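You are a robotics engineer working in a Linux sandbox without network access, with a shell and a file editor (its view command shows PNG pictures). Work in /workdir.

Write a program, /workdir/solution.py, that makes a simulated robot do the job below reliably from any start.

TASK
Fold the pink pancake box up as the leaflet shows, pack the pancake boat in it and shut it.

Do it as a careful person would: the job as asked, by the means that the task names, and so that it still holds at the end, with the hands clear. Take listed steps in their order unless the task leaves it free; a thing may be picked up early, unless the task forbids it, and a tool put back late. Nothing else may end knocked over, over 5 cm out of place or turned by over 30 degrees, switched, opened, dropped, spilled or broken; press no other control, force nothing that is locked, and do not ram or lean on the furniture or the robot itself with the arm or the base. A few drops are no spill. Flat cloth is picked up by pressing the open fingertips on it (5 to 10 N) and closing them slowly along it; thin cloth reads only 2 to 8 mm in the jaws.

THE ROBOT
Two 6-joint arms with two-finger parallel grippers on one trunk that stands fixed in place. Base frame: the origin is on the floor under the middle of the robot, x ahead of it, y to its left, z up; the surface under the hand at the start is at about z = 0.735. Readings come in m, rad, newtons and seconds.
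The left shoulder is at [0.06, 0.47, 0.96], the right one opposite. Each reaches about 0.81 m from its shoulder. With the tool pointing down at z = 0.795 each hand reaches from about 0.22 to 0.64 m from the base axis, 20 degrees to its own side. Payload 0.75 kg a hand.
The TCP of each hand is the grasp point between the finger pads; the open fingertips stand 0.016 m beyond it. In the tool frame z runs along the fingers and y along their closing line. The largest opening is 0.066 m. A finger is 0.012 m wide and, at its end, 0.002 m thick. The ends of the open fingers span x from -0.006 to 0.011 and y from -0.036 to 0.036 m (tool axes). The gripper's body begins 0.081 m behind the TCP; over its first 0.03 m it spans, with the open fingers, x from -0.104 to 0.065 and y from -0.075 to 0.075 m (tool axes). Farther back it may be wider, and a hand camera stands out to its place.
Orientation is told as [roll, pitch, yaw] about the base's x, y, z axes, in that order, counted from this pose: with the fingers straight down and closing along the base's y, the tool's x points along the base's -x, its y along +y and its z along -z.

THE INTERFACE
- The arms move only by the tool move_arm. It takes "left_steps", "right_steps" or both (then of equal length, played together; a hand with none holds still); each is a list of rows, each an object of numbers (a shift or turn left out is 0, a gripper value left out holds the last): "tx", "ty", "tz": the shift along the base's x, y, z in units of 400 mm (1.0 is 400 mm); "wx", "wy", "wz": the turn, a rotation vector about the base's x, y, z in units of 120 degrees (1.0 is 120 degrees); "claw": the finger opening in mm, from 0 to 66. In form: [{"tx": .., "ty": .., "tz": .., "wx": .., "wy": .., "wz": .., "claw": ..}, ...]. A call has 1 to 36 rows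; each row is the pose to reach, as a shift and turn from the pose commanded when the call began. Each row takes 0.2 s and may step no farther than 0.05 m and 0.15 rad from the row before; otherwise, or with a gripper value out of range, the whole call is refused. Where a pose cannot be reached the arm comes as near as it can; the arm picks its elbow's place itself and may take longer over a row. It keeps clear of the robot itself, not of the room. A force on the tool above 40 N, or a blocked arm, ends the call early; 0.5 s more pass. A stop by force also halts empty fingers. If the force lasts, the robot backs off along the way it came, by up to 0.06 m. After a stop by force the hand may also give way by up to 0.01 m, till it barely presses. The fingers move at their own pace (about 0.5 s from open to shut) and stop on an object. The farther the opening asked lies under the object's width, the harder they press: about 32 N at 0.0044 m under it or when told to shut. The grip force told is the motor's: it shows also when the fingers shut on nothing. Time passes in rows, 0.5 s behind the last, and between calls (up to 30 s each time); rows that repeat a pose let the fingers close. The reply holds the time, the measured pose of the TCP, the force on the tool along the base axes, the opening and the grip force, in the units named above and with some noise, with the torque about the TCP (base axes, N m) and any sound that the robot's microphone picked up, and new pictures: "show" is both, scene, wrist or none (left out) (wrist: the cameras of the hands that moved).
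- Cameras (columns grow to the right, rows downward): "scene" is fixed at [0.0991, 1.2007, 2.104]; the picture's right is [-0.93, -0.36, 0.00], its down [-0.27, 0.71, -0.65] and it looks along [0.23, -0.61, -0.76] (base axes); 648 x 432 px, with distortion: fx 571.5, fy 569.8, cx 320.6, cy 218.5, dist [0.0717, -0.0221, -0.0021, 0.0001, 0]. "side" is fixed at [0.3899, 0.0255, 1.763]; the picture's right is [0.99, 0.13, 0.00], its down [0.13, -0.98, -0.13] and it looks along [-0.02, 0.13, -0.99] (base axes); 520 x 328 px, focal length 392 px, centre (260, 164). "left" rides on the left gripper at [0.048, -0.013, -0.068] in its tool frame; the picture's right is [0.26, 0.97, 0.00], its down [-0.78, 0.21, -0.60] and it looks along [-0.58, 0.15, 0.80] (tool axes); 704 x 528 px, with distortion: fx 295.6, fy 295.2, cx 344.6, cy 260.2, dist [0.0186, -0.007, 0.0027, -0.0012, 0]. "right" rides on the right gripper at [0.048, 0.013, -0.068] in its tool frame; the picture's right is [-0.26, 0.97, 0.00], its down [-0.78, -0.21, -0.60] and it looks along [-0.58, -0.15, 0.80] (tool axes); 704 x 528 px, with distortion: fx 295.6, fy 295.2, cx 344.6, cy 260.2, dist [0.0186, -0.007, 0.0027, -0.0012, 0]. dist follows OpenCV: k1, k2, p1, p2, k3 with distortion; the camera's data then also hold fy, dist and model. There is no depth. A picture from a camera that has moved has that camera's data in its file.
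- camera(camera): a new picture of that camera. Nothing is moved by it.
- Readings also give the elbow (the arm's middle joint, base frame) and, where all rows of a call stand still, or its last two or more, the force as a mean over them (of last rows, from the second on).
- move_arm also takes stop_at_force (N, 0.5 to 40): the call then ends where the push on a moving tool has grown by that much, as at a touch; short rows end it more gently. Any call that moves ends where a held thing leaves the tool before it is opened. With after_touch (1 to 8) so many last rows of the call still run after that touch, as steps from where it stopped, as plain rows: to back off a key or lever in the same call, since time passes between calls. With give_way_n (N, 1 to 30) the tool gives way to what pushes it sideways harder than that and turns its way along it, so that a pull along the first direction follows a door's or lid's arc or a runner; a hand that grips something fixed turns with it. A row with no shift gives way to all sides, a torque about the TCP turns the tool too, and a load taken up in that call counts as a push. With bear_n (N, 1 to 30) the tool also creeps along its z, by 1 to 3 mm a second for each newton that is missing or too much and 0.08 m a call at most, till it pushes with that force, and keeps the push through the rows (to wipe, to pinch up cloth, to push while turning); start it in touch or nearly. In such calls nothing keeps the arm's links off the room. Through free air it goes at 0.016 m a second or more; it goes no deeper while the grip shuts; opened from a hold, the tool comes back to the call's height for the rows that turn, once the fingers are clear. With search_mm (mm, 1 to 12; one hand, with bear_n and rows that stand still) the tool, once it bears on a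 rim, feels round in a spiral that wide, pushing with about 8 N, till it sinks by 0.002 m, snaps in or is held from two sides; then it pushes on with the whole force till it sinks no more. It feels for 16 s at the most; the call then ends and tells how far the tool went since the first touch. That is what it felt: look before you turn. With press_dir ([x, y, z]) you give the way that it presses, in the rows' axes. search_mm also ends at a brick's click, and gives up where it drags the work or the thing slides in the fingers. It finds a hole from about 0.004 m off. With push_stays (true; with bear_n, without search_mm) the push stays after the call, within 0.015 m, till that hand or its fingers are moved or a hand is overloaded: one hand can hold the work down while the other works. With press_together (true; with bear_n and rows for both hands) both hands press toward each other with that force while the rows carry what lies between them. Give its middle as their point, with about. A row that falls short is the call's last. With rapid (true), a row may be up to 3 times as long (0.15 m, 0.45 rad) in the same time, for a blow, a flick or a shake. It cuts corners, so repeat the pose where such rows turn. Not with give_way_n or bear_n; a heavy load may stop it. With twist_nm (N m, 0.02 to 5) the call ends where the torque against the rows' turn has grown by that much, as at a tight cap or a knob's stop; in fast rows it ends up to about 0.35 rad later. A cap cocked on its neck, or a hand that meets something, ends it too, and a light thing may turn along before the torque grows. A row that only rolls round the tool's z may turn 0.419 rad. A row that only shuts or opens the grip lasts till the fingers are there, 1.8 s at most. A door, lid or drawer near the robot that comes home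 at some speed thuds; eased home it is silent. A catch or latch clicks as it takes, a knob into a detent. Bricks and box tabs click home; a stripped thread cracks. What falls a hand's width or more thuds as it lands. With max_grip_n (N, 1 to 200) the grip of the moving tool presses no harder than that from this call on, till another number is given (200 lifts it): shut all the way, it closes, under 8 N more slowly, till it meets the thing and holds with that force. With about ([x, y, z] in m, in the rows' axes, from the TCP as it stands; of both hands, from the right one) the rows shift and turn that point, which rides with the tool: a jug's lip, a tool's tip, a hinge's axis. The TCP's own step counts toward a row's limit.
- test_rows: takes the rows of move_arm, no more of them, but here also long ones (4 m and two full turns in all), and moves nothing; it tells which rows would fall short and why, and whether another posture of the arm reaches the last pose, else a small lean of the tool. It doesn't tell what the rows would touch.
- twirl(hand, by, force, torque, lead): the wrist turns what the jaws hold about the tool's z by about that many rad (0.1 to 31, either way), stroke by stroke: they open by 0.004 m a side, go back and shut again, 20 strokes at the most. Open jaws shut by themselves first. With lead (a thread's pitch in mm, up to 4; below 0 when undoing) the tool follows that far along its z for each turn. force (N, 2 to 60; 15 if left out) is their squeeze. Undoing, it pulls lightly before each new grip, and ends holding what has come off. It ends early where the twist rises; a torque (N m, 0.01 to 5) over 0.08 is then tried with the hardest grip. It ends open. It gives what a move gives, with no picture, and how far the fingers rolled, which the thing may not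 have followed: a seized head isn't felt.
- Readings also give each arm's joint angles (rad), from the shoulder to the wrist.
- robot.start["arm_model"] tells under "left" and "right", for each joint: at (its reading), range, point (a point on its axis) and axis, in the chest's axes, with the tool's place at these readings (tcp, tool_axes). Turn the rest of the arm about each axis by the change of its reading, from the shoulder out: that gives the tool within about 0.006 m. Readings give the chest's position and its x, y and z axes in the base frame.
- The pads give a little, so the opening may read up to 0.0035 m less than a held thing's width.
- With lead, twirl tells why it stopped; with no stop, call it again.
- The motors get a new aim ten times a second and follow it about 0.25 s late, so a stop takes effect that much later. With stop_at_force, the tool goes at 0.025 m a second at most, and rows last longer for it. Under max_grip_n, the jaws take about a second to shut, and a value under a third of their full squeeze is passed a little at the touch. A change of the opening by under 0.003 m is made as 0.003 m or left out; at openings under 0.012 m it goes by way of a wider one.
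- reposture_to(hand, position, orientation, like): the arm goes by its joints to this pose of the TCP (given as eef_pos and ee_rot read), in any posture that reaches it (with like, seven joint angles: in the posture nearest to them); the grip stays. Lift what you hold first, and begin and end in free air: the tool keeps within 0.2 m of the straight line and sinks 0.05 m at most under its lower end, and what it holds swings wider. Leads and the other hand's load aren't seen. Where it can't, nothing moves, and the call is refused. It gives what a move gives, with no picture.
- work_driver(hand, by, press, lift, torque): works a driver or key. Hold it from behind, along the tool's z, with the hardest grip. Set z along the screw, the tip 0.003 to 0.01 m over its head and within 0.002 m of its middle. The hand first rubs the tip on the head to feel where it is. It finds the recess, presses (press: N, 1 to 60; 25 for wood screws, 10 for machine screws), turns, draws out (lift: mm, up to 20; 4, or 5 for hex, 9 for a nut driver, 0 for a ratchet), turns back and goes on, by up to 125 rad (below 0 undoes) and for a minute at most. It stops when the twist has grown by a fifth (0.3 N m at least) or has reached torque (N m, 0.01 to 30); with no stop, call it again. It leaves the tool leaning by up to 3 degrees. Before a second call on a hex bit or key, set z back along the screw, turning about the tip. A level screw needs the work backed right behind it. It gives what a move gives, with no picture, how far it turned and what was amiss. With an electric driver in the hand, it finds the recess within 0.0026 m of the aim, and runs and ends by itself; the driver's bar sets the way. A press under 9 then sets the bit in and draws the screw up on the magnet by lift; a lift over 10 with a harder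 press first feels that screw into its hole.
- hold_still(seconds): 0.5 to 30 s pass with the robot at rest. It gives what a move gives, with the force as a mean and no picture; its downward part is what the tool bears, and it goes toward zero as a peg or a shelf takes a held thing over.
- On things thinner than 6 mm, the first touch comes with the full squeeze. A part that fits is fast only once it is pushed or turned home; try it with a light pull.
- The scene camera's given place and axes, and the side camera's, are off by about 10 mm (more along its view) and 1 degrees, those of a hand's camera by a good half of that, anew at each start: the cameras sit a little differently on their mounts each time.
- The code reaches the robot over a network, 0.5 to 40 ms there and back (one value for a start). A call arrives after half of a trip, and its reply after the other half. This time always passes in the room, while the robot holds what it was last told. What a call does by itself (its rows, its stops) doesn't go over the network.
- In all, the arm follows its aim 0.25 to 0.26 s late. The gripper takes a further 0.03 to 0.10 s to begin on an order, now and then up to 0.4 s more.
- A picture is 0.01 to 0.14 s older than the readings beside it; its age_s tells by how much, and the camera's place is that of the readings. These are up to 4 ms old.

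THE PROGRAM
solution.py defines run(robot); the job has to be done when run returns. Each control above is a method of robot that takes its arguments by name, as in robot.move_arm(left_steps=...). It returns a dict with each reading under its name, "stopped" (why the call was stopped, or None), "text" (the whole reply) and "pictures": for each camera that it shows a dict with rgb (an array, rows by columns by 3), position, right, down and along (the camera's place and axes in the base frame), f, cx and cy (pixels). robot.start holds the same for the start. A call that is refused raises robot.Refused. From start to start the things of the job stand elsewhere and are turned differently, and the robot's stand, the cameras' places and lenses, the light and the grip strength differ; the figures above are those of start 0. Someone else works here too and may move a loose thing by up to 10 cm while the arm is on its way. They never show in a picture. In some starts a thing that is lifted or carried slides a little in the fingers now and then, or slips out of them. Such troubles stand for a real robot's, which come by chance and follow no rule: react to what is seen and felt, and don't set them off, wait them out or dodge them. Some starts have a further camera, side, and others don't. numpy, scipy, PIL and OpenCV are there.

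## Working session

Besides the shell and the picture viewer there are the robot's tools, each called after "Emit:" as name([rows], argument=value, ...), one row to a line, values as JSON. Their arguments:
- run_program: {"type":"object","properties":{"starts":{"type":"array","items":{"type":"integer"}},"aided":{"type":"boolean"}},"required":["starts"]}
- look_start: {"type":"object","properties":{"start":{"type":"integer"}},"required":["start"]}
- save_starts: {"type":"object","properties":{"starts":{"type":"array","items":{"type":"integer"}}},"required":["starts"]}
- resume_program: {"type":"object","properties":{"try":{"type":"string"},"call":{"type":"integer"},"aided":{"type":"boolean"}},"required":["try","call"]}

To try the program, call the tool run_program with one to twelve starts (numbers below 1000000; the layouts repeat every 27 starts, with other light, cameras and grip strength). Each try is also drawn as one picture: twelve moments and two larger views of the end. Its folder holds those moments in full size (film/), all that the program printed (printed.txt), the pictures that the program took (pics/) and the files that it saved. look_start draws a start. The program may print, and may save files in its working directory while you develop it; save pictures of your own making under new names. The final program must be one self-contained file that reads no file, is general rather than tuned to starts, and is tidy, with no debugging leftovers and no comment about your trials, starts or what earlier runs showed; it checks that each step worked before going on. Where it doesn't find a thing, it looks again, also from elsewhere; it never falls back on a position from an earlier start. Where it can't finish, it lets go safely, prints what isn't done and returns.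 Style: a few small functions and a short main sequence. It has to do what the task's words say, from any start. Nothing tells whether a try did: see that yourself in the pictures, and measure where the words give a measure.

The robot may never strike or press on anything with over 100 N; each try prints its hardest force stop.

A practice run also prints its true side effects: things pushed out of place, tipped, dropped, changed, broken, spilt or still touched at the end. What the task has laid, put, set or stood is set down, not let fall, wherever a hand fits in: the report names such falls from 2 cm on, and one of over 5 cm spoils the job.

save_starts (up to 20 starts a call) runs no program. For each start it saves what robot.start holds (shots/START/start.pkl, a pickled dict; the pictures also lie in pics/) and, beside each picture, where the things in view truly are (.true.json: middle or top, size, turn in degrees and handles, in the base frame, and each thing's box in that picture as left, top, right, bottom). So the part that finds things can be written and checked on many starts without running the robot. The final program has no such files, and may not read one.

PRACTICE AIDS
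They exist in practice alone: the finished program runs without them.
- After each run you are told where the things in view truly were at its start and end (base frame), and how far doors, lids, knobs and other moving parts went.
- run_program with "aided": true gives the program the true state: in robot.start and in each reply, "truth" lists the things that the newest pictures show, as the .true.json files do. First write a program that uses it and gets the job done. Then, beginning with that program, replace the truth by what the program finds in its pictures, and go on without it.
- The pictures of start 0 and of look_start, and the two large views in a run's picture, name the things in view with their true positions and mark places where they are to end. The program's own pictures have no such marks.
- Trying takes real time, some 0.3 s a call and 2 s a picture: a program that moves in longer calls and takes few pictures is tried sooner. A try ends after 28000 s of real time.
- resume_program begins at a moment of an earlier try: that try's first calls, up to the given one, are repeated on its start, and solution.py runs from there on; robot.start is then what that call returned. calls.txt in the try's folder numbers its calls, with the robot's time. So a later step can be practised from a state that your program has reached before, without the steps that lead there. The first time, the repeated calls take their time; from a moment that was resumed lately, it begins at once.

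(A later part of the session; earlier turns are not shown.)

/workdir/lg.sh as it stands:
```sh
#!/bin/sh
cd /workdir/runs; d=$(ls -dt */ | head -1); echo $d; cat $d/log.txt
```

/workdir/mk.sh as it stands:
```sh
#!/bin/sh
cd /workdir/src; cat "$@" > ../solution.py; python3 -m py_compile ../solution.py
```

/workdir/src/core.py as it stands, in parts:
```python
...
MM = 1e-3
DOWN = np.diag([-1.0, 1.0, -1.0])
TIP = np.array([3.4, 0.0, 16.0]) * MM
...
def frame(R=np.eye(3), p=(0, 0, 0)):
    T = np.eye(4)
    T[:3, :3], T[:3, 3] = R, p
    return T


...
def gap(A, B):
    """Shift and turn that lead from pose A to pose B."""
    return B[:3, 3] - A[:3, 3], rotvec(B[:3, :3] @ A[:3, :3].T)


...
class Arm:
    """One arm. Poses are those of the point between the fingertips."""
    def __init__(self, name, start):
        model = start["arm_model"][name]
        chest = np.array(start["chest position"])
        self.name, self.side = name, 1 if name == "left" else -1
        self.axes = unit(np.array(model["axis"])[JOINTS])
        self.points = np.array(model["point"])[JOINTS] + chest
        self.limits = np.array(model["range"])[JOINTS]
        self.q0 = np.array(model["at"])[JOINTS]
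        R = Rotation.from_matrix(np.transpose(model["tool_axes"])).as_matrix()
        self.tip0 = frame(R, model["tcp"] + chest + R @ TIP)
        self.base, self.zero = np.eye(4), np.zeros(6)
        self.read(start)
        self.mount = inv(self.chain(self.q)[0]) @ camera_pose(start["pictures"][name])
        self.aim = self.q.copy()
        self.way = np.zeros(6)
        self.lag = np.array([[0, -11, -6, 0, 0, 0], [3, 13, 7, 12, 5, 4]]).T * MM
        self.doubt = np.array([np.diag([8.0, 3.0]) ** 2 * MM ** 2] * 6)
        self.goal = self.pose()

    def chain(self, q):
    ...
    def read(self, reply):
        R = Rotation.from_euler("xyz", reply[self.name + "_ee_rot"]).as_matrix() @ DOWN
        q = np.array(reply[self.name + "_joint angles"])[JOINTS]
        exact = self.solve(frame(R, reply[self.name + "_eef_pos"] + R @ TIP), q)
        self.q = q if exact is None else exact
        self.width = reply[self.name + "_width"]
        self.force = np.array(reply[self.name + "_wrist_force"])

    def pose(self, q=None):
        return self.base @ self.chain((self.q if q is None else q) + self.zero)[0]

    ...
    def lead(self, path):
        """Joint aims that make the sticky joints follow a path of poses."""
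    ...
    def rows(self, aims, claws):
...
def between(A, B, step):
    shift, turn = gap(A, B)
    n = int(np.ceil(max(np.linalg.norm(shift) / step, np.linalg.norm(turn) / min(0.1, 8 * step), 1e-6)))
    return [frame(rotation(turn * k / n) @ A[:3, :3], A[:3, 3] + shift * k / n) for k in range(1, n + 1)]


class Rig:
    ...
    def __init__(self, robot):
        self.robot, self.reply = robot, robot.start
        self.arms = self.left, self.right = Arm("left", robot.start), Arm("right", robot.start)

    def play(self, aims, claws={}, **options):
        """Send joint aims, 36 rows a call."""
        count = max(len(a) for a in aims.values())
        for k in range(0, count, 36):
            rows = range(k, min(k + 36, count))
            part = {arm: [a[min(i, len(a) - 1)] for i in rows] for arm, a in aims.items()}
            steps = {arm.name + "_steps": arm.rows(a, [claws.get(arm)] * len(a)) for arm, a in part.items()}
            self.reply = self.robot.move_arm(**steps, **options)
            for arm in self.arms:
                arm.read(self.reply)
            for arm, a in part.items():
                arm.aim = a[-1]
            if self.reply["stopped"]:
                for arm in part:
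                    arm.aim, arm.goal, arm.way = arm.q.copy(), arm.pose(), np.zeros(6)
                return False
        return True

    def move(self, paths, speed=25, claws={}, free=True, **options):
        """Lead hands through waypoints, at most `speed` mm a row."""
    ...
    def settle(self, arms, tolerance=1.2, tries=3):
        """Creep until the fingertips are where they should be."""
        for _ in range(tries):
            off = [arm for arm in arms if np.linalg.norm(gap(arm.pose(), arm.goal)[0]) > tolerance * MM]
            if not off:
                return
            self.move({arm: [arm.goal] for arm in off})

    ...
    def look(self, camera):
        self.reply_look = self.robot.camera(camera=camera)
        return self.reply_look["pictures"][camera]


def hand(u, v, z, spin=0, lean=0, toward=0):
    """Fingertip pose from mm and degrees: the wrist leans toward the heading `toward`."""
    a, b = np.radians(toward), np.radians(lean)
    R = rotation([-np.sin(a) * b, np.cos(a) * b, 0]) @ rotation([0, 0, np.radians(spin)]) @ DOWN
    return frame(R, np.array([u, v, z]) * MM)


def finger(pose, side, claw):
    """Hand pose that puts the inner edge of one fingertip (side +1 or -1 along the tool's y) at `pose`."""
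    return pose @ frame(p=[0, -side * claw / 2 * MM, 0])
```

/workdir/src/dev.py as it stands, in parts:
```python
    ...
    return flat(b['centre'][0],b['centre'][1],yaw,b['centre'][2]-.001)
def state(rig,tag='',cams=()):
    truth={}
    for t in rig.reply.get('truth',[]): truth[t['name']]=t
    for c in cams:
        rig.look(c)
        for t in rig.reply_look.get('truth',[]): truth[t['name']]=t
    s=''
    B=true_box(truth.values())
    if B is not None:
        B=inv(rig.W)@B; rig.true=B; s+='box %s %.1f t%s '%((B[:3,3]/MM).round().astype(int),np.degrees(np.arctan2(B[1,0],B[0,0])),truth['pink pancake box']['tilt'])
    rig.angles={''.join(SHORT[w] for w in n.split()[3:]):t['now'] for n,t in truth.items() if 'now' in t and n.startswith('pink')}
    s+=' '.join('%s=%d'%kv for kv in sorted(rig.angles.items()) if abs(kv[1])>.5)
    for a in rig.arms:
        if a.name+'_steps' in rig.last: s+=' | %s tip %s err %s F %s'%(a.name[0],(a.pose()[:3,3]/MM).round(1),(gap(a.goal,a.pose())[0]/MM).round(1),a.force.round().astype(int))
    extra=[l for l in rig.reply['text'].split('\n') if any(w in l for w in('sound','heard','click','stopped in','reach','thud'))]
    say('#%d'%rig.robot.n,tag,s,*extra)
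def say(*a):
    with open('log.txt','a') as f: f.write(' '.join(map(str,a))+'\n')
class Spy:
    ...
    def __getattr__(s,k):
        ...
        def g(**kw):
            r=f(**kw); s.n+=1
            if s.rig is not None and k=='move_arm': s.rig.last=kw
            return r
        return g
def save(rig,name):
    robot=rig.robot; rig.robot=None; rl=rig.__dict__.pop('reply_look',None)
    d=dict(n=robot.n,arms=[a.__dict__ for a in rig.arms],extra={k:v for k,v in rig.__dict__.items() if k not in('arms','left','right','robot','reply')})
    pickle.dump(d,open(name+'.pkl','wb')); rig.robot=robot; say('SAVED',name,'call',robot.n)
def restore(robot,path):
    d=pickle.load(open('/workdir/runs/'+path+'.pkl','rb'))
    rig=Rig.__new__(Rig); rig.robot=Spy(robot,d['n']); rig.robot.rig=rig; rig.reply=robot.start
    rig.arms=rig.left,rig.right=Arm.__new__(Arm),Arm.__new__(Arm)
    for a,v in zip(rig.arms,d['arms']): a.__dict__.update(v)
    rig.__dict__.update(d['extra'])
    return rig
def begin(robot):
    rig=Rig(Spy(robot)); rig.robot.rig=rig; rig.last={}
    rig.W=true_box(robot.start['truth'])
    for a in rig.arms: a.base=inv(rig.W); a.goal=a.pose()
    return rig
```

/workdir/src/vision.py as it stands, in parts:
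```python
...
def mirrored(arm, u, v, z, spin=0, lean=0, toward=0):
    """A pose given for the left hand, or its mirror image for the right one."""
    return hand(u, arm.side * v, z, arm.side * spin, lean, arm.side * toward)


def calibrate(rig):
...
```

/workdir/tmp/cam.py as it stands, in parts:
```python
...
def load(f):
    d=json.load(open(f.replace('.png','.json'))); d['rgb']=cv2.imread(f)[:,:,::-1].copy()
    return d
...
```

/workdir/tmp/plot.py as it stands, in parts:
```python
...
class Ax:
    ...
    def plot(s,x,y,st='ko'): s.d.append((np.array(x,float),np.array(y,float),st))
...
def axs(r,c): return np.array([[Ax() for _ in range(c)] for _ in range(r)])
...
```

View /workdir/tmp/a.png

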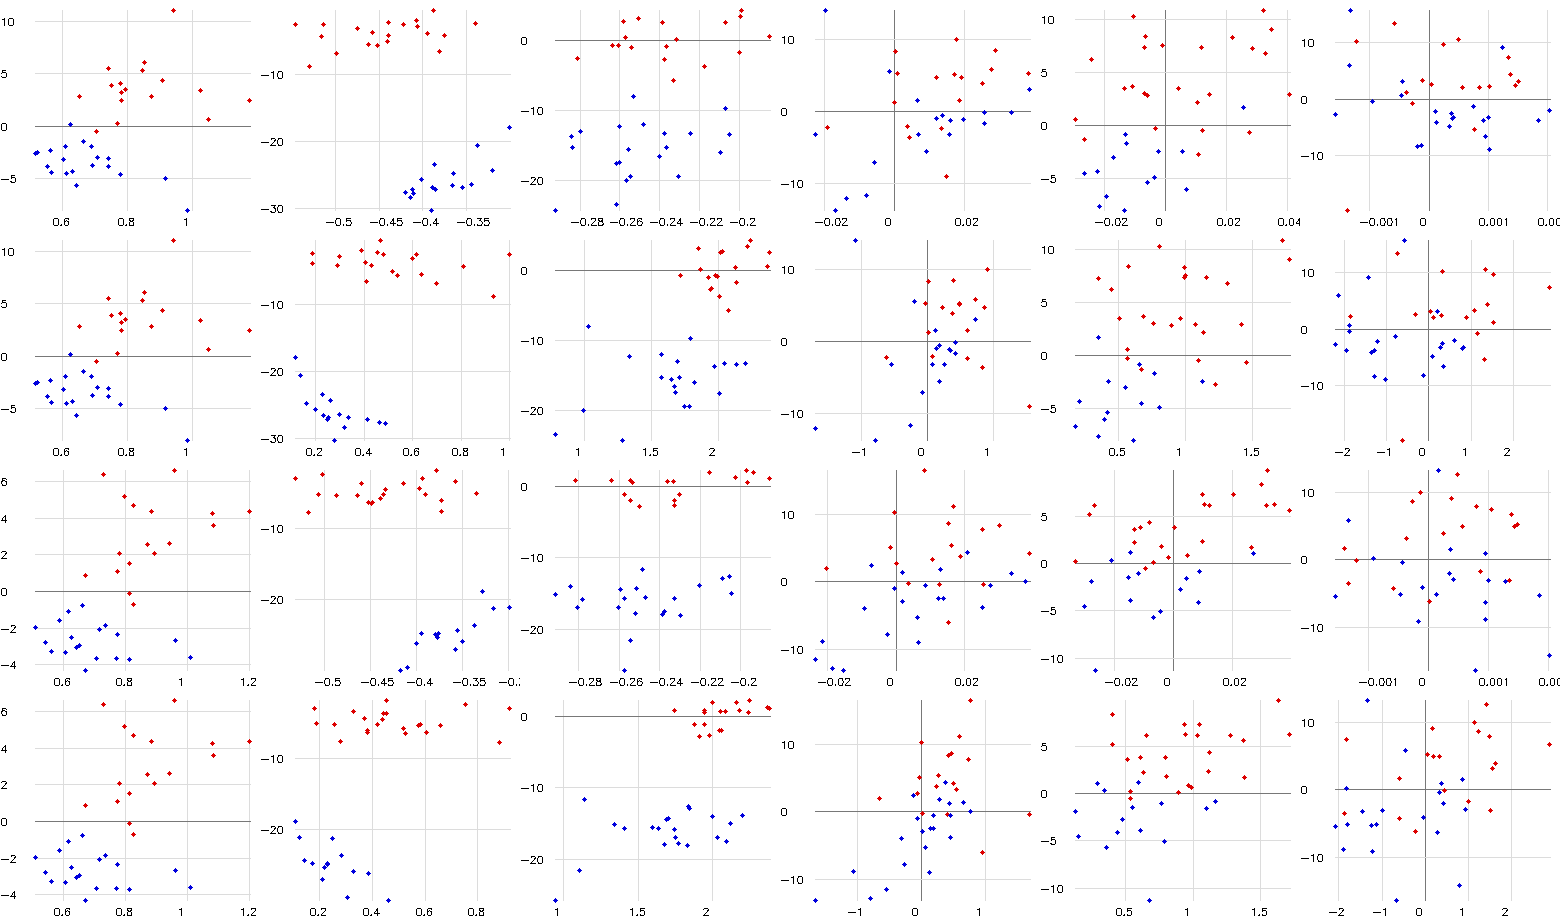

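```bash
cd /workdir
python3 - <<'EOF'
s=open('src/core.py').read()
s=s.replace("[[0, -11, -6, 0, 0, 0], [3, 13, 7, 12, 5, 4]]","[[0, -15, -8, 0, 0, 0], [3.2, 10.5, 8, 3.5, 3.8, 3]]")
s=s.replace("np.diag([8.0, 3.0])","np.diag([3.0, 2.0])")
s=s.replace('''Arm("right", robot.start)

''','''Arm("right", robot.start)

    def sync(self, arm, q):
        """Go to joint angles by an absolute order, from which later shifts are counted."""
        tcp = arm.chain(q)[0] @ frame(p=-TIP)
        self.reply = self.robot.reposture_to(hand=arm.name, position=tcp[:3, 3].tolist(), like=np.insert(q, 2, 0).tolist(),
                                             orientation=Rotation.from_matrix(tcp[:3, :3] @ DOWN).as_euler("xyz").tolist())
        arm.read(self.reply)
        arm.aim, arm.goal, arm.way = q.copy(), arm.pose(), np.zeros(6)

''')
open('src/core.py','w').write(s)
s=open('src/dev.py').read()
s=s.replace("a.goal=a.pose()\n    return rig","rig.sync(a,a.q)\n    return rig")
open('src/dev.py','w').write(s)
EOF
cat > src/exp.py <<'EOF'
def run(robot):
    rig=begin(robot); L,R=rig.arms
    rig.move({a:[mirrored(a,0,200,200)] for a in rig.arms})
    calibrate(rig)
    rig.move({a:[mirrored(a,0,160,80)] for a in rig.arms},claws={L:0,R:0})
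    save(rig,'cal')
    log=[]
    def pr(tag,a):
        log.append((a.name,a.aim.copy(),a.q.copy(),a.way.copy(),a.force,rig.reply[a.name+'_wrist_torque']))
        say(tag,'t%.1f'%rig.reply['t'],((a.aim-a.q)/MM).round().astype(int),a.way.astype(int),(gap(a.goal,a.pose())[0]/MM).round(1),a.force)
    rng=np.random.default_rng(0)
    for k in range(10):
        view=(rng.uniform(-60,120),rng.uniform(120,220),rng.uniform(20,80),rng.uniform(-120,30),rng.uniform(0,35),rng.uniform(60,130))
        try: rig.move({a:[mirrored(a,*view)] for a in rig.arms},speed=25)
        except Unfinished: continue
        pr('L',L); pr('R',R)
        for k in range(2):
            rig.settle(rig.arms,tries=1,tolerance=0.8); pr('  L',L); pr('  R',R)
    # press on the table and push sideways
    for view in ((-120,200,0,0,0,0),(150,200,0,-60,25,90)):
        u,v,z,*o=view
        rig.move({a:[mirrored(a,u,v,20,*o)] for a in rig.arms})
        for d in ((0,0,-4),(0,0,-10),(6,0,-10),(12,0,-10),(-6,0,-10),(-12,0,-10),(0,6,-10),(0,12,-10),(0,-6,-10),(0,-12,-10),(0,0,20)):
            rig.move({a:[mirrored(a,u+d[0],v+d[1],d[2],*o)] for a in rig.arms},free=False,speed=5); pr('pL%s'%(d,),L); pr('R',R)
    pickle.dump(log,open('lag.pkl','wb'))
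EOF
./mk.sh core.py vision.py dev.py exp.py
```

```text
(no output)
```

Emit:
run_program(starts=[10], aided=true)

```text
start 10: the program crashed; ended at 116 s after 72 calls; force stops 0; side effects: none; picture: runs/011_start10/film.png
truly, at the start (base frame, m): pink pancake box middle [0.305, 0.002, 0.736], turned -92.0 degrees; pancake boat middle [0.484, -0.24, 0.753], turned 55.0 degrees; pink pancake box inside top [0.309, 0.001, 0.738], turned -92.0 degrees; pink pancake box left outer wall middle [0.309, 0.129, 0.736], turned to -0.0 degrees (shut 90.0, open 0.0); pink pancake box left back ear middle [0.395, 0.12, 0.736], turned to 0.0 degrees (shut 90.0, open 0.0); pink pancake box left wall top middle [0.31, 0.161, 0.736], turned to 0.0 degrees (shut 90.0, open 0.0); pink pancake box left inner wall middle [0.311, 0.193, 0.736], turned to 0.0 degrees (shut 90.0, open 0.0); pink pancake box right inner wall middle [0.3, -0.19, 0.736], turned to 0.0 degrees (shut 90.0, open 0.0); pink pancake box back wall middle [0.393, -0.001, 0.736], turned to -0.0 degrees (shut 90.0, open 0.0); pink pancake box left front ear middle [0.222, 0.125, 0.736], turned to -0.0 degrees (shut 90.0, open 0.0); pink pancake box right wall top middle [0.301, -0.158, 0.736], turned to 0.0 degrees (shut 90.0, open 0.0); pink pancake box left lid wing middle [0.484, 0.105, 0.736], turned to 0.0 degrees (shut 90.0, open 0.0); pink pancake box right outer wall middle [0.302, -0.126, 0.736], turned to -0.0 degrees (shut 90.0, open 0.0); pink pancake box front wall middle [0.218, 0.004, 0.736], turned to 0.0 degrees (shut 90.0, open 0.0); pink pancake box right back ear middle [0.389, -0.122, 0.736], turned to 0.0 degrees (shut 90.0, open 0.0); pink pancake box lid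 middle [0.48, -0.003, 0.736], turned to -0.0 degrees (shut 90.0, open 0.0)
truly, at the end (base frame, m): pink pancake box middle [0.305, 0.002, 0.736], turned -92.0 degrees; pancake boat middle [0.484, -0.24, 0.753], turned 55.0 degrees; pink pancake box inside top [0.309, 0.001, 0.738], turned -92.0 degrees; pink pancake box right lid wing middle [0.478, -0.112, 0.736], turned to 0.0 degrees (shut 90.0, open 0.0); pink pancake box left lid wing middle [0.484, 0.105, 0.736], turned to 0.0 degrees (shut 90.0, open 0.0); pink pancake box left back ear middle [0.395, 0.12, 0.736], turned to 0.0 degrees (shut 90.0, open 0.0); pink pancake box right back ear middle [0.389, -0.122, 0.736], turned to 0.0 degrees (shut 90.0, open 0.0); pink pancake box left inner wall middle [0.311, 0.193, 0.736], turned to 0.0 degrees (shut 90.0, open 0.0); pink pancake box left wall top middle [0.31, 0.161, 0.736], turned to 0.0 degrees (shut 90.0, open 0.0); pink pancake box lid middle [0.48, -0.003, 0.736], turned to -0.0 degrees (shut 90.0, open 0.0); pink pancake box left outer wall middle [0.309, 0.129, 0.736], turned to -0.0 degrees (shut 90.0, open 0.0); pink pancake box right wall top middle [0.301, -0.158, 0.736], turned to 0.0 degrees (shut 90.0, open 0.0); pink pancake box right inner wall middle [0.3, -0.19, 0.736], turned to 0.0 degrees (shut 90.0, open 0.0); pink pancake box right outer wall middle [0.302, -0.126, 0.736], turned to -0.0 degrees (shut 90.0, open 0.0); pink pancake box tuck flap middle [0.562, -0.006, 0.736], turned to -0.0 degrees (shut 90.0, open 0.0); pink pancake box back wall middle [0.393, -0.001, 0.736], turned to -0.0 degrees (shut 90.0, open 0.0)
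truly, parts that move: pink pancake box left outer wall turns from 90 (shut) to 0 (open) degrees: -0 at the start, -0 to -0 on the way, -0 at the end; pink pancake box left back ear turns from 90 (shut) to 0 (open) degrees: 0 at the start, 0 to 0 on the way, 0 at the end; pink pancake box left wall top turns from 90 (shut) to 0 (open) degrees: 0 at the start, 0 to 0 on the way, 0 at the end; pink pancake box left inner wall turns from 90 (shut) to 0 (open) degrees: 0 at the start, 0 to 0 on the way, 0 at the end; pink pancake box right inner wall turns from 90 (shut) to 0 (open) degrees: 0 at the start, 0 to 0 on the way, 0 at the end; pink pancake box back wall turns from 90 (shut) to 0 (open) degrees: -0 at the start, -0 to -0 on the way, -0 at the end; pink pancake box left front ear turns from 90 (shut) to 0 (open) degrees: -0 at the start, -0 to -0 on the way, -0 at the end; pink pancake box right wall top turns from 90 (shut) to 0 (open) degrees: 0 at the start, 0 to 0 on the way, 0 at the end
Traceback (most recent call last):
  File "solution.py", line 476, in run
    rig.move({a:[mirrored(a,u+d[0],v+d[1],d[2],*o)] for a in rig.arms},free=False,speed=5); pr('pL%s'%(d,),L); pr('R',R)
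    ~~~~~~~~^^^^^^^^^^^^^^^^^^^^^^^^^^^^^^^^^^^^^^^^^^^^^^^^^^^^^^^^^^^^^^^^^^^^^^^^^^^^^^
  File "solution.py", line 208, in move
    done = self.play(aims, claws, **options)
  File "solution.py", line 185, in play
    self.reply = self.robot.move_arm(**steps, **options)
                 ~~~~~~~~~~~~~~~~~~~^^^^^^^^^^^^^^^^^^^^
  File "solution.py", line 431, in g
    r=f(**kw); s.n+=1
Refused: row 1 steps farther than a row can; nothing moved
```

```bash
cd /workdir; ./lg.sh | grep -v '^ *R' | head -70; sed -n 24,32p runs/011*/calls.txt
```

```text
011_start10/
SAVED cal call 28
L t47.3 [ -2  -6   1  33  -1 -27] [-1  1  1  1  1 -1] [-1.3 -0.9  0.3] [-1.6  0.3  2.6]
  L t48.0 [ -3  -6   2  42 -11 -37] [-1  1  1  1 -1 -1] [-0.8 -0.6  0.3] [-1.6  0.7  1.8]
  L t48.8 [ -3  -5   3  55  -5 -55] [-1  1  1  1 -1 -1] [1.4 0.3 0.5] [ 0.9 -1.2  0.1]
L t54.9 [-7 -7  0  7  7 -5] [-1  1  1  1  1  1] [-0.2 -7.   1.8] [ 0.6 -1.7  0.6]
  L t55.7 [ -5  -8 -11  -1   2  -2] [-1  1 -1 -1  1  1] [ 0.1 -1.9  1. ] [-4.1  2.2  0.3]
  L t56.4 [  3 -30   2   3  -4  -5] [ 1 -1  1 -1 -1  1] [ 0.3  0.4 -0.6] [ 6.6 -3.3 -3.7]
L t61.5 [  1  -6 -12   5   2  -4] [ 1  1 -1  1 -1 -1] [ 0.7 -0.9  0.6] [-5.5  4.3  1. ]
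  L t62.3 [ -5  -7 -10   4   3   1] [-1  1 -1  1  1  1] [-0.4  0.1  0.3] [-4.6  4.   0.6]
  L t63.0 [ -5  -7 -10   4   3   0] [-1  1 -1  1  1  1] [-0.3 -0.   0.3] [-4.6  1.9  1.7]
L t64.9 [  3 -27   1 -16  -4  10] [ 1 -1  1  1 -1 -1] [-0.1 -0.8  0.9] [ 4.6 -3.9 -4.7]
  L t65.9 [  2  -3  -2 -20  -2  22] [ 1  1  1 -1 -1  1] [-0.6  0.4  0.3] [ 0.6 -0.3  2.7]
  L t66.6 [ -1  -3 -12  12  -3 -12] [ 1  1 -1 -1 -1  1] [-0.6 -0.  -0. ] [-2.3  4.1  3.4]
L t72.2 [ -3 -25 -13  -6   4   8] [-1 -1 -1 -1  1  1] [0.8 0.8 0.2] [ 0.6 -1.3 -3.9]
  L t72.9 [  2 -25 -11   7   3  -8] [ 1 -1 -1 -1  1  1] [0.3 0.5 0.1] [-0.9  0.9 -4.6]
  L t73.6 [  3 -25 -10   6   1  -1] [ 1 -1 -1 -1  1  1] [0.5 0.3 0.5] [-0.8  0.5 -3.2]
L t75.9 [ -2  -5 -13  -3   5   1] [-1  1 -1 -1  1 -1] [-0.1  0.6 -1.1] [-5.   2.8  1.7]
  L t76.7 [  1 -29  -9   9  -1 -11] [ 1 -1 -1 -1  1  1] [-0.5 -0.5 -0.3] [-0.7  0.7 -3.5]
  L t77.4 [  1 -29  -8   9  -2 -11] [ 1 -1 -1 -1  1  1] [-0.4 -0.6  0. ] [-1.   1.  -4.4]
L t80.3 [ -4 -25  -2   0   6  -6] [-1 -1  1  1  1 -1] [ 0.2 -0.3  0.7] [ 4.5 -2.9 -4.6]
  L t81.1 [ -3  -6 -13   0   5   0] [-1  1 -1 -1  1 -1] [-0.   0.8 -1.1] [-4.4  3.3  1.2]
  L t81.8 [  4 -25  -8   4   0  -1] [ 1 -1 -1 -1  1  1] [ 1.2 -0.3  1.6] [ 2.7 -1.3 -4.1]
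L t85.7 [  2  -6 -11   0   3   3] [ 1  1 -1 -1  1  1] [-1.2 -0.4 -1. ] [-3.4  4.1  1.8]
  L t86.5 [ -4 -31 -10   0   0   3] [-1 -1 -1 -1  1  1] [-0.5  0.5 -1.1] [ 0.1 -0.4 -3.9]
  L t87.2 [ -2 -32  -4  -2  -6   5] [-1 -1 -1 -1  1  1] [ 0.9 -0.3  0.2] [-0.3  0.5 -3.1]
L t91.8 [ -1 -24   2  -2   4   4] [-1 -1  1  1  1 -1] [2.  0.4 1.4] [ 4.5 -2.8 -2.3]
  L t92.6 [  2  -4 -13  -1  11   4] [ 1  1 -1  1  1 -1] [-1.   0.4 -1.6] [-2.7  2.   3. ]
  L t93.3 [ -4 -27  -8  -1   6   3] [-1 -1 -1  1  1 -1] [ 0.7 -0.9  0.3] [ 1.3 -0.9 -4.1]
L t97.5 [  1  -5 -10  -2  -2   2] [ 1  1 -1 -1  1  1] [-2.3  0.8 -0.3] [-4.1  4.3  1.1]
  L t98.2 [ -4  -7  -9   0 -11   1] [-1  1 -1 -1 -1  1] [-0.1  1.  -0.7] [-4.1  4.2  1.2]
  L t98.9 [ -4 -29  -9   4  -5  -3] [-1 -1 -1 -1 -1  1] [ 1.6 -0.1 -0.2] [ 2.1 -3.2 -4. ]
pL(0, 0, -4) t101.3 [  85   51   91  -65 -124  143] [ 1  1  1 -1 -1  1] [12.3 -6.3 25.5] [ 2.  -3.3 -0.6]
pL(0, 0, -10) t102.2 [  85   71   87  -66 -130  144] [ 1  1  1 -1 -1  1] [13.  -7.7 30.8] [ 1.1 -1.2  2.6]
pL(6, 0, -10) t103.1 [  71   64   75  -53 -119  120] [-1  1 -1 -1  1 -1] [13.  -8.1 29.3] [-2.5  4.1  2.5]
pL(12, 0, -10) t104.0 [  72   61   81  -53 -123  122] [-1  1 -1 -1  1 -1] [13.9 -8.8 29.5] [-4.3  4.7  1.4]
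pL(-6, 0, -10) t105.4 [  96   41  100  -52 -137  148] [ 1 -1  1 -1 -1  1] [18.7 -8.3 30.1] [ 3.  -5.3 -3.5]
pL(-12, 0, -10) t106.1 [ 114   36  110  -52 -143  166] [ 1 -1  1 -1 -1  1] [24.6 -8.2 30.1] [ 1.6 -4.7 -3.5]
pL(0, 6, -10) t107.2 [ 103   60  102  -51 -137  152] [-1  1  1 -1 -1 -1] [22.6 -5.6 29.1] [ 0.8 -0.9  2.1]
pL(0, 12, -10) t108.2 [ 101   39  112  -55 -146  155] [-1 -1  1 -1 -1  1] [23.3 -8.6 30.6] [ 2.7 -4.8 -2.7]
pL(0, -6, -10) t109.5 [ 108   55   94  -59 -129  165] [ 1  1 -1 -1  1  1] [22.8 -8.4 29.8] [-3.   4.9  1.3]
pL(0, -12, -10) t110.4 [ 108   53   97  -59 -133  161] [ 1  1 -1 -1  1  1] [22.9 -8.8 30.2] [-2.4  4.6  1.6]
pL(0, 0, 20) t112.4 [ 103   18  127  -48 -133  149] [-1 -1  1 -1  1 -1] [25.4 -9.2 29.5] [ 2.8 -4.9 -4.7]
24 32.5 s camera
25 36.8 s move_arm
26 36.8 s camera
27 37.6 s camera
28 42.0 s move_arm
29 47.3 s move_arm
30 48.0 s move_arm
31 48.8 s move_arm
32 54.9 s move_arm
```

```bash
cd /workdir; cat > src/exp.py <<'EOF'
def run(robot):
    rig=restore(robot,'011_start10/cal'); L,R=rig.arms
    log=[]
    def pr(tag,a):
        log.append((a.name,a.aim.copy(),a.q.copy(),a.way.copy(),a.force,rig.reply[a.name+'_wrist_torque']))
        say(tag,'t%.1f'%rig.reply['t'],((a.aim-a.q)/MM).round().astype(int),a.way.astype(int),(gap(a.goal,a.pose())[0]/MM).round(1),a.force)
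    for view in ((0,260,0,0,0,0),(170,180,0,-60,25,90)):
        u,v,z,*o=view
        rig.move({L:[mirrored(L,u,v,40,*o),mirrored(L,u,v,20,*o)]})
        for d in ((0,0,-4),(0,0,-10),(6,0,-10),(12,0,-10),(-6,0,-10),(-12,0,-10),(0,6,-10),(0,12,-10),(0,-6,-10),(0,-12,-10),(0,0,40)):
            rig.move({L:[mirrored(L,u+d[0],v+d[1],d[2],*o)]},free=False,speed=5); pr('pL%s'%(d,),L)
    pickle.dump(log,open('lag.pkl','wb'))
    rig.move({L:[hand(0,150,60)]})
    aims=L.lead(between(L.goal,hand(-130,150,5),0.006))
    r=robot.test_rows(left_steps=L.rows(aims,[None]*len(aims))); say(len(aims),r.keys(),r['text'])
    rig.play({L:aims}); say(rig.reply.keys(),rig.reply['text']); pr('end',L)
EOF
./mk.sh core.py vision.py dev.py exp.py
```

```text
(no output)
```

Emit:
resume_program(try="011_start10", call=28, aided=true)

```text
start 10: the program ran to its end; ended at 83 s after 27 calls; force stops 3, the hardest at 42 N; side effects: none; picture: runs/012_start10/film.png
truly, at the start (base frame, m): pink pancake box middle [0.305, 0.002, 0.736], turned -92.0 degrees; pancake boat middle [0.484, -0.24, 0.753], turned 55.0 degrees; pink pancake box inside top [0.309, 0.001, 0.738], turned -92.0 degrees; pink pancake box left outer wall middle [0.309, 0.129, 0.736], turned to -0.0 degrees (shut 90.0, open 0.0); pink pancake box left back ear middle [0.395, 0.12, 0.736], turned to 0.0 degrees (shut 90.0, open 0.0); pink pancake box left wall top middle [0.31, 0.161, 0.736], turned to 0.0 degrees (shut 90.0, open 0.0); pink pancake box left inner wall middle [0.311, 0.193, 0.736], turned to 0.0 degrees (shut 90.0, open 0.0); pink pancake box right inner wall middle [0.3, -0.19, 0.736], turned to 0.0 degrees (shut 90.0, open 0.0); pink pancake box back wall middle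 [0.393, -0.001, 0.736], turned to -0.0 degrees (shut 90.0, open 0.0); pink pancake box left front ear middle [0.222, 0.125, 0.736], turned to -0.0 degrees (shut 90.0, open 0.0); pink pancake box right wall top middle [0.301, -0.158, 0.736], turned to 0.0 degrees (shut 90.0, open 0.0); pink pancake box left lid wing middle [0.484, 0.105, 0.736], turned to 0.0 degrees (shut 90.0, open 0.0); pink pancake box right outer wall middle [0.302, -0.126, 0.736], turned to -0.0 degrees (shut 90.0, open 0.0); pink pancake box front wall middle [0.218, 0.004, 0.736], turned to 0.0 degrees (shut 90.0, open 0.0); pink pancake box right back ear middle [0.389, -0.122, 0.736], turned to 0.0 degrees (shut 90.0, open 0.0); pink pancake box lid middle [0.48, -0.003, 0.736], turned to -0.0 degrees (shut 90.0, open 0.0)
truly, at the end (base frame, m): pink pancake box middle [0.305, 0.002, 0.736], turned -92.0 degrees; pancake boat middle [0.484, -0.24, 0.753], turned 55.0 degrees; pink pancake box inside top [0.309, 0.001, 0.738], turned -92.0 degrees; pink pancake box left front ear middle [0.222, 0.125, 0.736], turned to -0.0 degrees (shut 90.0, open 0.0); pink pancake box right wall top middle [0.301, -0.158, 0.736], turned to 0.0 degrees (shut 90.0, open 0.0); pink pancake box right outer wall middle [0.302, -0.126, 0.736], turned to -0.0 degrees (shut 90.0, open 0.0); pink pancake box right inner wall middle [0.3, -0.19, 0.736], turned to 0.0 degrees (shut 90.0, open 0.0); pink pancake box left wall top middle [0.31, 0.161, 0.736], turned to 0.0 degrees (shut 90.0, open 0.0); pink pancake box left outer wall middle [0.309, 0.129, 0.736], turned to -0.0 degrees (shut 90.0, open 0.0); pink pancake box left inner wall middle [0.311, 0.193, 0.736], turned to 0.0 degrees (shut 90.0, open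 0.0); pink pancake box right back ear middle [0.389, -0.122, 0.736], turned to 0.0 degrees (shut 90.0, open 0.0); pink pancake box right front ear middle [0.215, -0.117, 0.736], turned to -0.0 degrees (shut 90.0, open 0.0); pink pancake box front wall middle [0.218, 0.004, 0.736], turned to 0.0 degrees (shut 90.0, open 0.0); pink pancake box left back ear middle [0.395, 0.12, 0.736], turned to 0.0 degrees (shut 90.0, open 0.0); pink pancake box back wall middle [0.393, -0.001, 0.736], turned to -0.0 degrees (shut 90.0, open 0.0); pink pancake box right lid wing middle [0.478, -0.112, 0.736], turned to 0.0 degrees (shut 90.0, open 0.0)
truly, parts that move: pink pancake box left outer wall turns from 90 (shut) to 0 (open) degrees: -0 at the start, -0 to -0 on the way, -0 at the end; pink pancake box left back ear turns from 90 (shut) to 0 (open) degrees: 0 at the start, 0 to 0 on the way, 0 at the end; pink pancake box left wall top turns from 90 (shut) to 0 (open) degrees: 0 at the start, 0 to 0 on the way, 0 at the end; pink pancake box left inner wall turns from 90 (shut) to 0 (open) degrees: 0 at the start, 0 to 0 on the way, 0 at the end; pink pancake box right inner wall turns from 90 (shut) to 0 (open) degrees: 0 at the start, 0 to 0 on the way, 0 at the end; pink pancake box back wall turns from 90 (shut) to 0 (open) degrees: -0 at the start, -0 to -0 on the way, -0 at the end; pink pancake box left front ear turns from 90 (shut) to 0 (open) degrees: -0 at the start, -0 to -0 on the way, -0 at the end; pink pancake box right wall top turns from 90 (shut) to 0 (open) degrees: 0 at the start, 0 to 0 on the way, 0 at the end
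```

```bash
cd /workdir; ./lg.sh | cut -c1-400 | head -70
```

```text
012_start10/
pL(0, 0, -4) t45.6 [  6   9   0  -3 -13   3] [ 1  1  1  1 -1 -1] [-0.9 -0.4  4.2] [-2.6  3.7 25.3]
pL(0, 0, -10) t46.8 [0 0 0 0 0 0] [0 0 0 0 0 0] [0. 0. 0.] [ 0.8 -1.6  0.2]
pL(6, 0, -10) t47.9 [-12  30 -21   1 -19  -7] [-1  1 -1  0 -1 -1] [-2.5 -2.8 10.2] [-17.2  10.   32.4]
pL(12, 0, -10) t48.8 [0 0 0 0 0 0] [0 0 0 0 0 0] [0. 0. 0.] [ 0.7 -0.8  7.6]
pL(-6, 0, -10) t49.9 [17 25  9  4 -5  9] [ 1  1  1  0 -1  1] [ 9.2 -2.9 10.5] [ 1.6  2.6 22.2]
pL(-12, 0, -10) t51.0 [22  3 10  7  5  0] [ 1 -1  1  1 -1  1] [12.8 -3.  10.7] [ 9.4 -1.5  3.4]
pL(0, 6, -10) t52.2 [-20  26  -8   1  -5 -15] [-1  1 -1  1  1 -1] [ 0.8 -8.9 10.4] [-10.5   3.6  21.7]
pL(0, 12, -10) t53.1 [-34   3   7  -5  -1 -16] [-1 -1  1  1 -1 -1] [  0.6 -14.7  10.4] [-0.6 -7.2  7. ]
pL(0, -6, -10) t54.4 [ 13  32 -23   9 -13   7] [ 1  1 -1 -1  1  1] [ 0.9  3.2 10.4] [-14.3  16.4  31.8]
pL(0, -12, -10) t55.3 [0 0 0 0 0 0] [0 0 0 0 0 0] [0. 0. 0.] [-0.2 -0.2  7.7]
pL(0, 0, 40) t57.5 [ -5 -18   2   3   9  -3] [-1 -1  1  1  1 -1] [ 0.8 -2.   2.8] [ 1.8 -2.5 -4.6]
pL(0, 0, -4) t62.5 [ 11   1   8 -19 -28  10] [ 1  1 -1  1 -1 -1] [ 2.5 -2.   6.8] [-4.3  5.8 12.9]
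pL(0, 0, -10) t63.4 [ 12  15  16 -16 -32   4] [ 1  1  1  1 -1 -1] [ 3.4 -2.1 12.7] [-5.   6.4 22. ]
pL(6, 0, -10) t64.4 [  2  18  -2 -15 -36  -4] [-1  1 -1 -1  1 -1] [-1.4 -2.2 12.7] [-19.4  11.6  24.6]
pL(12, 0, -10) t65.3 [ -1  18  -4 -17 -34  -4] [-1  1 -1 -1  1 -1] [-2.5 -3.3 12.7] [-19.   11.5  24.5]
pL(-6, 0, -10) t66.6 [ 16 -14  32 -19 -19   4] [ 1 -1  1  1 -1 -1] [11.7 -2.8 13.5] [11.4 -3.8  3.6]
pL(-12, 0, -10) t67.6 [ 19 -14  32 -19 -15  14] [ 1 -1  1  1 -1 -1] [13.5 -1.5 13.3] [10.1 -3.4  3.5]
pL(0, 6, -10) t68.7 [ -4  12   8 -27 -24   5] [-1  1 -1 -1  1  1] [ 2.2 -7.1 12.8] [-8.2  4.2 15.8]
pL(0, 12, -10) t69.6 [-16 -13  28 -24 -27  -4] [-1 -1  1 -1 -1 -1] [  1.9 -13.1  12.9] [ 4.9 -6.5  6.6]
pL(0, -6, -10) t70.9 [ 25  16   3 -12 -38  -4] [ 1  1 -1 -1 -1  1] [ 5.4  4.1 12.9] [-17.1  14.   24.3]
pL(0, -12, -10) t71.9 [ 33  16   3  -9 -36  -3] [ 1  1 -1 -1 -1  1] [ 8.6  8.3 12.7] [-16.5  14.4  24. ]
pL(0, 0, 40) t74.6 [  2 -37  14 -23  -9  23] [-1 -1  1 -1  1  1] [-0.8 -0.7 -2.7] [ 7.1 -3.6 -4.7]
24 dict_keys(['stopped', 'text', 'left hand would fall short', 'truth', 'pictures']) left hand would fall short: row 21, 22, 23, 24 (row 21: the arm would meet the robot's body; short by 0.007 m and 0.0 rad; no clear posture reaches the last pose from here)
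dict_keys(['stopped', 'text', 't', 'left_eef_pos', 'left_ee_rot', 'left_wrist_force', 'left_wrist_torque', 'left_width', 'left_gripper_force', 'left_joint angles', 'left_elbow', 'left hand out of reach, approached as far as the arm can', 'right_eef_pos', 'right_ee_rot', 'right_wrist_force', 'right_wrist_torque', 'right_width', 'right_gripper_force', 'right_joint angles', 'right_elbow', "left joint
left_eef_pos: [0.2074, 0.1521, 0.7676]
left_ee_rot: [-0.005, -0.014, -0.031]
left_wrist_force: [1.0, -1.5, 2.4]
left_wrist_torque: [0.12, 0.1, 0.02]
left_width: 0.0
left_gripper_force: 0.0
left_joint angles: [1.141, 0.408, 0.0, 2.112, -0.016, 0.609, 1.122]
left_elbow: [0.1318, 0.3118, 1.2119]
left hand out of reach, approached as far as the arm can: row 21 (row 21: the arm would meet the robot's body; short by 0.008 m and 0.0 rad)
right_eef_pos: [0.3021, -0.1549, 0.8316]
right_ee_rot: [0.014, -0.008, -0.08]
right_wrist_force: [0.7, -0.2, 0.7]
right_wrist_torque: [0.0, 0.0, 0.02]
right_width: 0.0
right_gripper_force: 25.2
right_joint angles: [0.916, 0.358, 0.0, 1.894, 0.002, 0.873, 0.995]
right_elbow: [0.158, -0.3418, 1.2198]
left joints allow a turn about the tool's z of: [0.0, 0.0]
chest position: [-0.0, -0.0, 0.9602]
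chest axes: [[1.0, 0.0, 0.0], [0.0, 1.0, 0.0], [0.0, 0.0, 1.0]]
stops so far: 3, the hardest at 42 N
end t82.7 [ 67  16  41  12 -48  55] [ 1  1  1  1 -1  1] [-104.8   -0.   -43.2] [ 1.  -1.5  2.4]
```

```bash
cd /workdir; cat > tmp/l6.py <<'EOF'
import pickle,numpy as np,sys
sys.path.insert(0,'/workdir'); sys.path.insert(0,'/workdir/tmp')
from solution import *
import plot
log=pickle.load(open('runs/012_start10/lag.pkl','rb'))
st=pickle.load(open('shots/10/start.pkl','rb'))
arm=Arm('left',st); ax=plot.axs(1,6)
E=[];TAU=[]
for n,aim,q,way,F,M in log:
    if np.abs(aim-q).max()<1e-9: continue
    T,J=arm.chain(q); M=np.array(M)+np.cross(-T[:3,:3]@TIP,F)
    E.append(aim-q); TAU.append(-J.T@np.r_[F,M])
E=np.array(E);TAU=np.array(TAU)
for j in range(6):
    c=np.polyfit(E[:,j],TAU[:,j],1); print(j,c.round(2),'zero at',(-c[1]/c[0]/MM).round(1),(np.polyval(c,E[:,j])-TAU[:,j]).std().round(2))
    ax[0,j].plot(E[:,j]/MM,TAU[:,j],'ro')
plot.save(ax,'tmp/a.png')
EOF
python3 tmp/l6.py
```

```text
0 [63.5  -0.04] zero at 0.6 0.41
1 [113.43   4.45] zero at -39.2 1.74
2 [187.81  -0.48] zero at 2.6 1.33
3 [19.41  0.01] zero at -0.7 0.38
4 [91.88  0.46] zero at -5.0 1.85
5 [ 1.57 -0.03] zero at 22.3 0.06
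```

View /workdir/tmp/a.png

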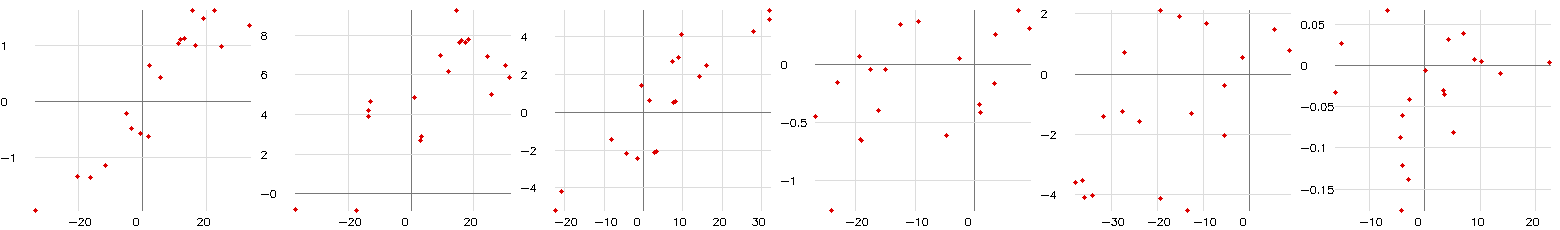

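```bash
cd /workdir
python3 - <<'EOF'
s=open('src/core.py').read()
s=s.replace('''            if self.reply["stopped"]:
                for arm in part:
                    arm.aim, arm.goal, arm.way = arm.q.copy(), arm.pose(), np.zeros(6)
                return False
''','''            if self.reply["stopped"] or any("out of reach" in key for key in self.reply):
                say('STOPPED',self.reply["stopped"],[v for k,v in self.reply.items() if "out of reach" in k])
                for arm in part:
                    self.sync(arm, arm.q + arm.lag[:, 0])
                return False
''')
open('src/core.py','w').write(s)
s=open('src/dev.py').read()
s=s.replace("            if s.rig is not None and k=='move_arm': s.rig.last=kw\n","""            if s.rig is not None and k=='move_arm': s.rig.last=kw
""")
s=s.replace("    for a in rig.arms:\n        if a.name+'_steps' in rig.last: s+=","""    for a in rig.arms:
        with open('wrench.pkl','ab') as f: pickle.dump((a.name,a.aim,a.q,a.way,a.force,rig.reply[a.name+'_wrist_torque']),f)
        if both or a.name+'_steps' in rig.last: s+=""").replace("def state(rig,tag='',cams=()):","def state(rig,tag='',cams=(),both=False):")
open('src/dev.py','w').write(s)
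EOF
cat > src/exp.py <<'EOF'
def run(robot):
    rig=restore(robot,'011_start10/cal'); L,R=rig.arms
    def rf(v,z,lean=25): return finger(hand(0,v,z,0,lean,-90),-1,40)
    rig.move({L:[hand(0,20,30,0,25,90)],R:[rf(-224,25)]},claws={R:40})
    rig.move({L:[hand(0,20,8,0,25,90)],R:[rf(-223,5)]},speed=8); rig.settle(rig.arms); state(rig,'above',['side'])
    rig.move({L:[hand(0,20,0,0,25,90)],R:[rf(-222,0.5)]},speed=3,free=False); state(rig,'down',['side'])
    for d in (0,3,6):
        rig.move({R:[rf(-218.5+d,0.5)]},speed=2,free=False); state(rig,'push %d'%d,['side'],both=True)
    rig.look('right')
    for a in (2,5,10,20,30):
        r=120.3-6; b=np.radians(a)
        rig.move({R:[rf(-98.2-r*np.cos(b),0.5+r*np.sin(b))]},speed=3,free=False); state(rig,'arc %d'%a,['side'],both=True)
    rig.look('right')
    rig.move({R:[rf(-240,60)]},speed=10); state(rig,'off',['side'],both=True)
    rig.robot.hold_still(seconds=5); state(rig,'wait',['side','right'],both=True)
    save(rig,'s')
EOF
./mk.sh core.py vision.py dev.py exp.py
```

```text
(no output)
```

Emit:
resume_program(try="011_start10", call=28, aided=true)

```text
start 10: the program ran to its end; ended at 65 s after 29 calls; force stops 0; side effects: pancake box is still touched; picture: runs/013_start10/film.png
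truly, at the start (base frame, m): pink pancake box middle [0.305, 0.002, 0.736], turned -92.0 degrees; pancake boat middle [0.484, -0.24, 0.753], turned 55.0 degrees; pink pancake box inside top [0.309, 0.001, 0.738], turned -92.0 degrees; pink pancake box left outer wall middle [0.309, 0.129, 0.736], turned to -0.0 degrees (shut 90.0, open 0.0); pink pancake box left back ear middle [0.395, 0.12, 0.736], turned to 0.0 degrees (shut 90.0, open 0.0); pink pancake box left wall top middle [0.31, 0.161, 0.736], turned to 0.0 degrees (shut 90.0, open 0.0); pink pancake box left inner wall middle [0.311, 0.193, 0.736], turned to 0.0 degrees (shut 90.0, open 0.0); pink pancake box right inner wall middle [0.3, -0.19, 0.736], turned to 0.0 degrees (shut 90.0, open 0.0); pink pancake box back wall middle [0.393, -0.001, 0.736], turned to -0.0 degrees (shut 90.0, open 0.0); pink pancake box left front ear middle [0.222, 0.125, 0.736], turned to -0.0 degrees (shut 90.0, open 0.0); pink pancake box right wall top middle [0.301, -0.158, 0.736], turned to 0.0 degrees (shut 90.0, open 0.0); pink pancake box left lid wing middle [0.484, 0.105, 0.736], turned to 0.0 degrees (shut 90.0, open 0.0); pink pancake box right outer wall middle [0.302, -0.126, 0.736], turned to -0.0 degrees (shut 90.0, open 0.0); pink pancake box front wall middle [0.218, 0.004, 0.736], turned to 0.0 degrees (shut 90.0, open 0.0); pink pancake box right back ear middle [0.389, -0.122, 0.736], turned to 0.0 degrees (shut 90.0, open 0.0); pink pancake box lid middle [0.48, -0.003, 0.736], turned to -0.0 degrees (shut 90.0, open 0.0)
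truly, at the end (base frame, m): pink pancake box middle [0.307, 0.005, 0.736], turned -91.0 degrees; pancake boat middle [0.484, -0.24, 0.753], turned 55.0 degrees; pink pancake box inside top [0.311, 0.005, 0.738], turned -91.0 degrees; pink pancake box back wall middle [0.396, 0.004, 0.736], turned to 0.0 degrees (shut 90.0, open 0.0); pink pancake box right inner wall middle [0.304, -0.186, 0.738], turned to 0.5 degrees (shut 90.0, open 0.0); pink pancake box front wall middle [0.22, 0.007, 0.737], turned to 0.0 degrees (shut 90.0, open 0.0); pink pancake box left outer wall middle [0.31, 0.133, 0.737], turned to 0.0 degrees (shut 90.0, open 0.0); pink pancake box right wall top middle [0.304, -0.154, 0.737], turned to 0.7 degrees (shut 90.0, open 0.0); pink pancake box left back ear middle [0.396, 0.125, 0.737], turned to 0.0 degrees (shut 90.0, open 0.0); pink pancake box right outer wall middle [0.305, -0.122, 0.737], turned to 0.7 degrees (shut 90.0, open 0.0); pink pancake box left front ear middle [0.223, 0.128, 0.737], turned to 0.0 degrees (shut 90.0, open 0.0); pink pancake box left wall top middle [0.31, 0.165, 0.737], turned to -0.0 degrees (shut 90.0, open 0.0); pink pancake box right front ear middle [0.218, -0.114, 0.737], turned to 0.0 degrees (shut 90.0, open 0.0); pink pancake box right back ear middle [0.392, -0.117, 0.737], turned to 0.0 degrees (shut 90.0, open 0.0); pink pancake box left inner wall middle [0.311, 0.197, 0.737], turned to -0.0 degrees (shut 90.0, open 0.0); pink pancake box lid middle [0.482, 0.002, 0.736], turned to -0.0 degrees (shut 90.0, open 0.0)
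truly, parts that move: pink pancake box left outer wall turns from 90 (shut) to 0 (open) degrees: -0 at the start, -0 to -0 on the way, 0 at the end; pink pancake box left back ear turns from 90 (shut) to 0 (open) degrees: 0 at the start, 0 to 0 on the way, 0 at the end; pink pancake box left wall top turns from 90 (shut) to 0 (open) degrees: 0 at the start, 0 to 0 on the way, -0 at the end; pink pancake box left inner wall turns from 90 (shut) to 0 (open) degrees: 0 at the start, 0 to 0 on the way, -0 at the end; pink pancake box right inner wall turns from 90 (shut) to 0 (open) degrees: 0 at the start, 0 to 0.5 on the way, 0.5 at the end; pink pancake box back wall turns from 90 (shut) to 0 (open) degrees: -0 at the start, -0 to -0 on the way, 0 at the end; pink pancake box left front ear turns from 90 (shut) to 0 (open) degrees: -0 at the start, -0 to -0 on the way, 0 at the end; pink pancake box right wall top turns from 90 (shut) to 0 (open) degrees: 0 at the start, 0 to 0.7 on the way, 0.7 at the end
```

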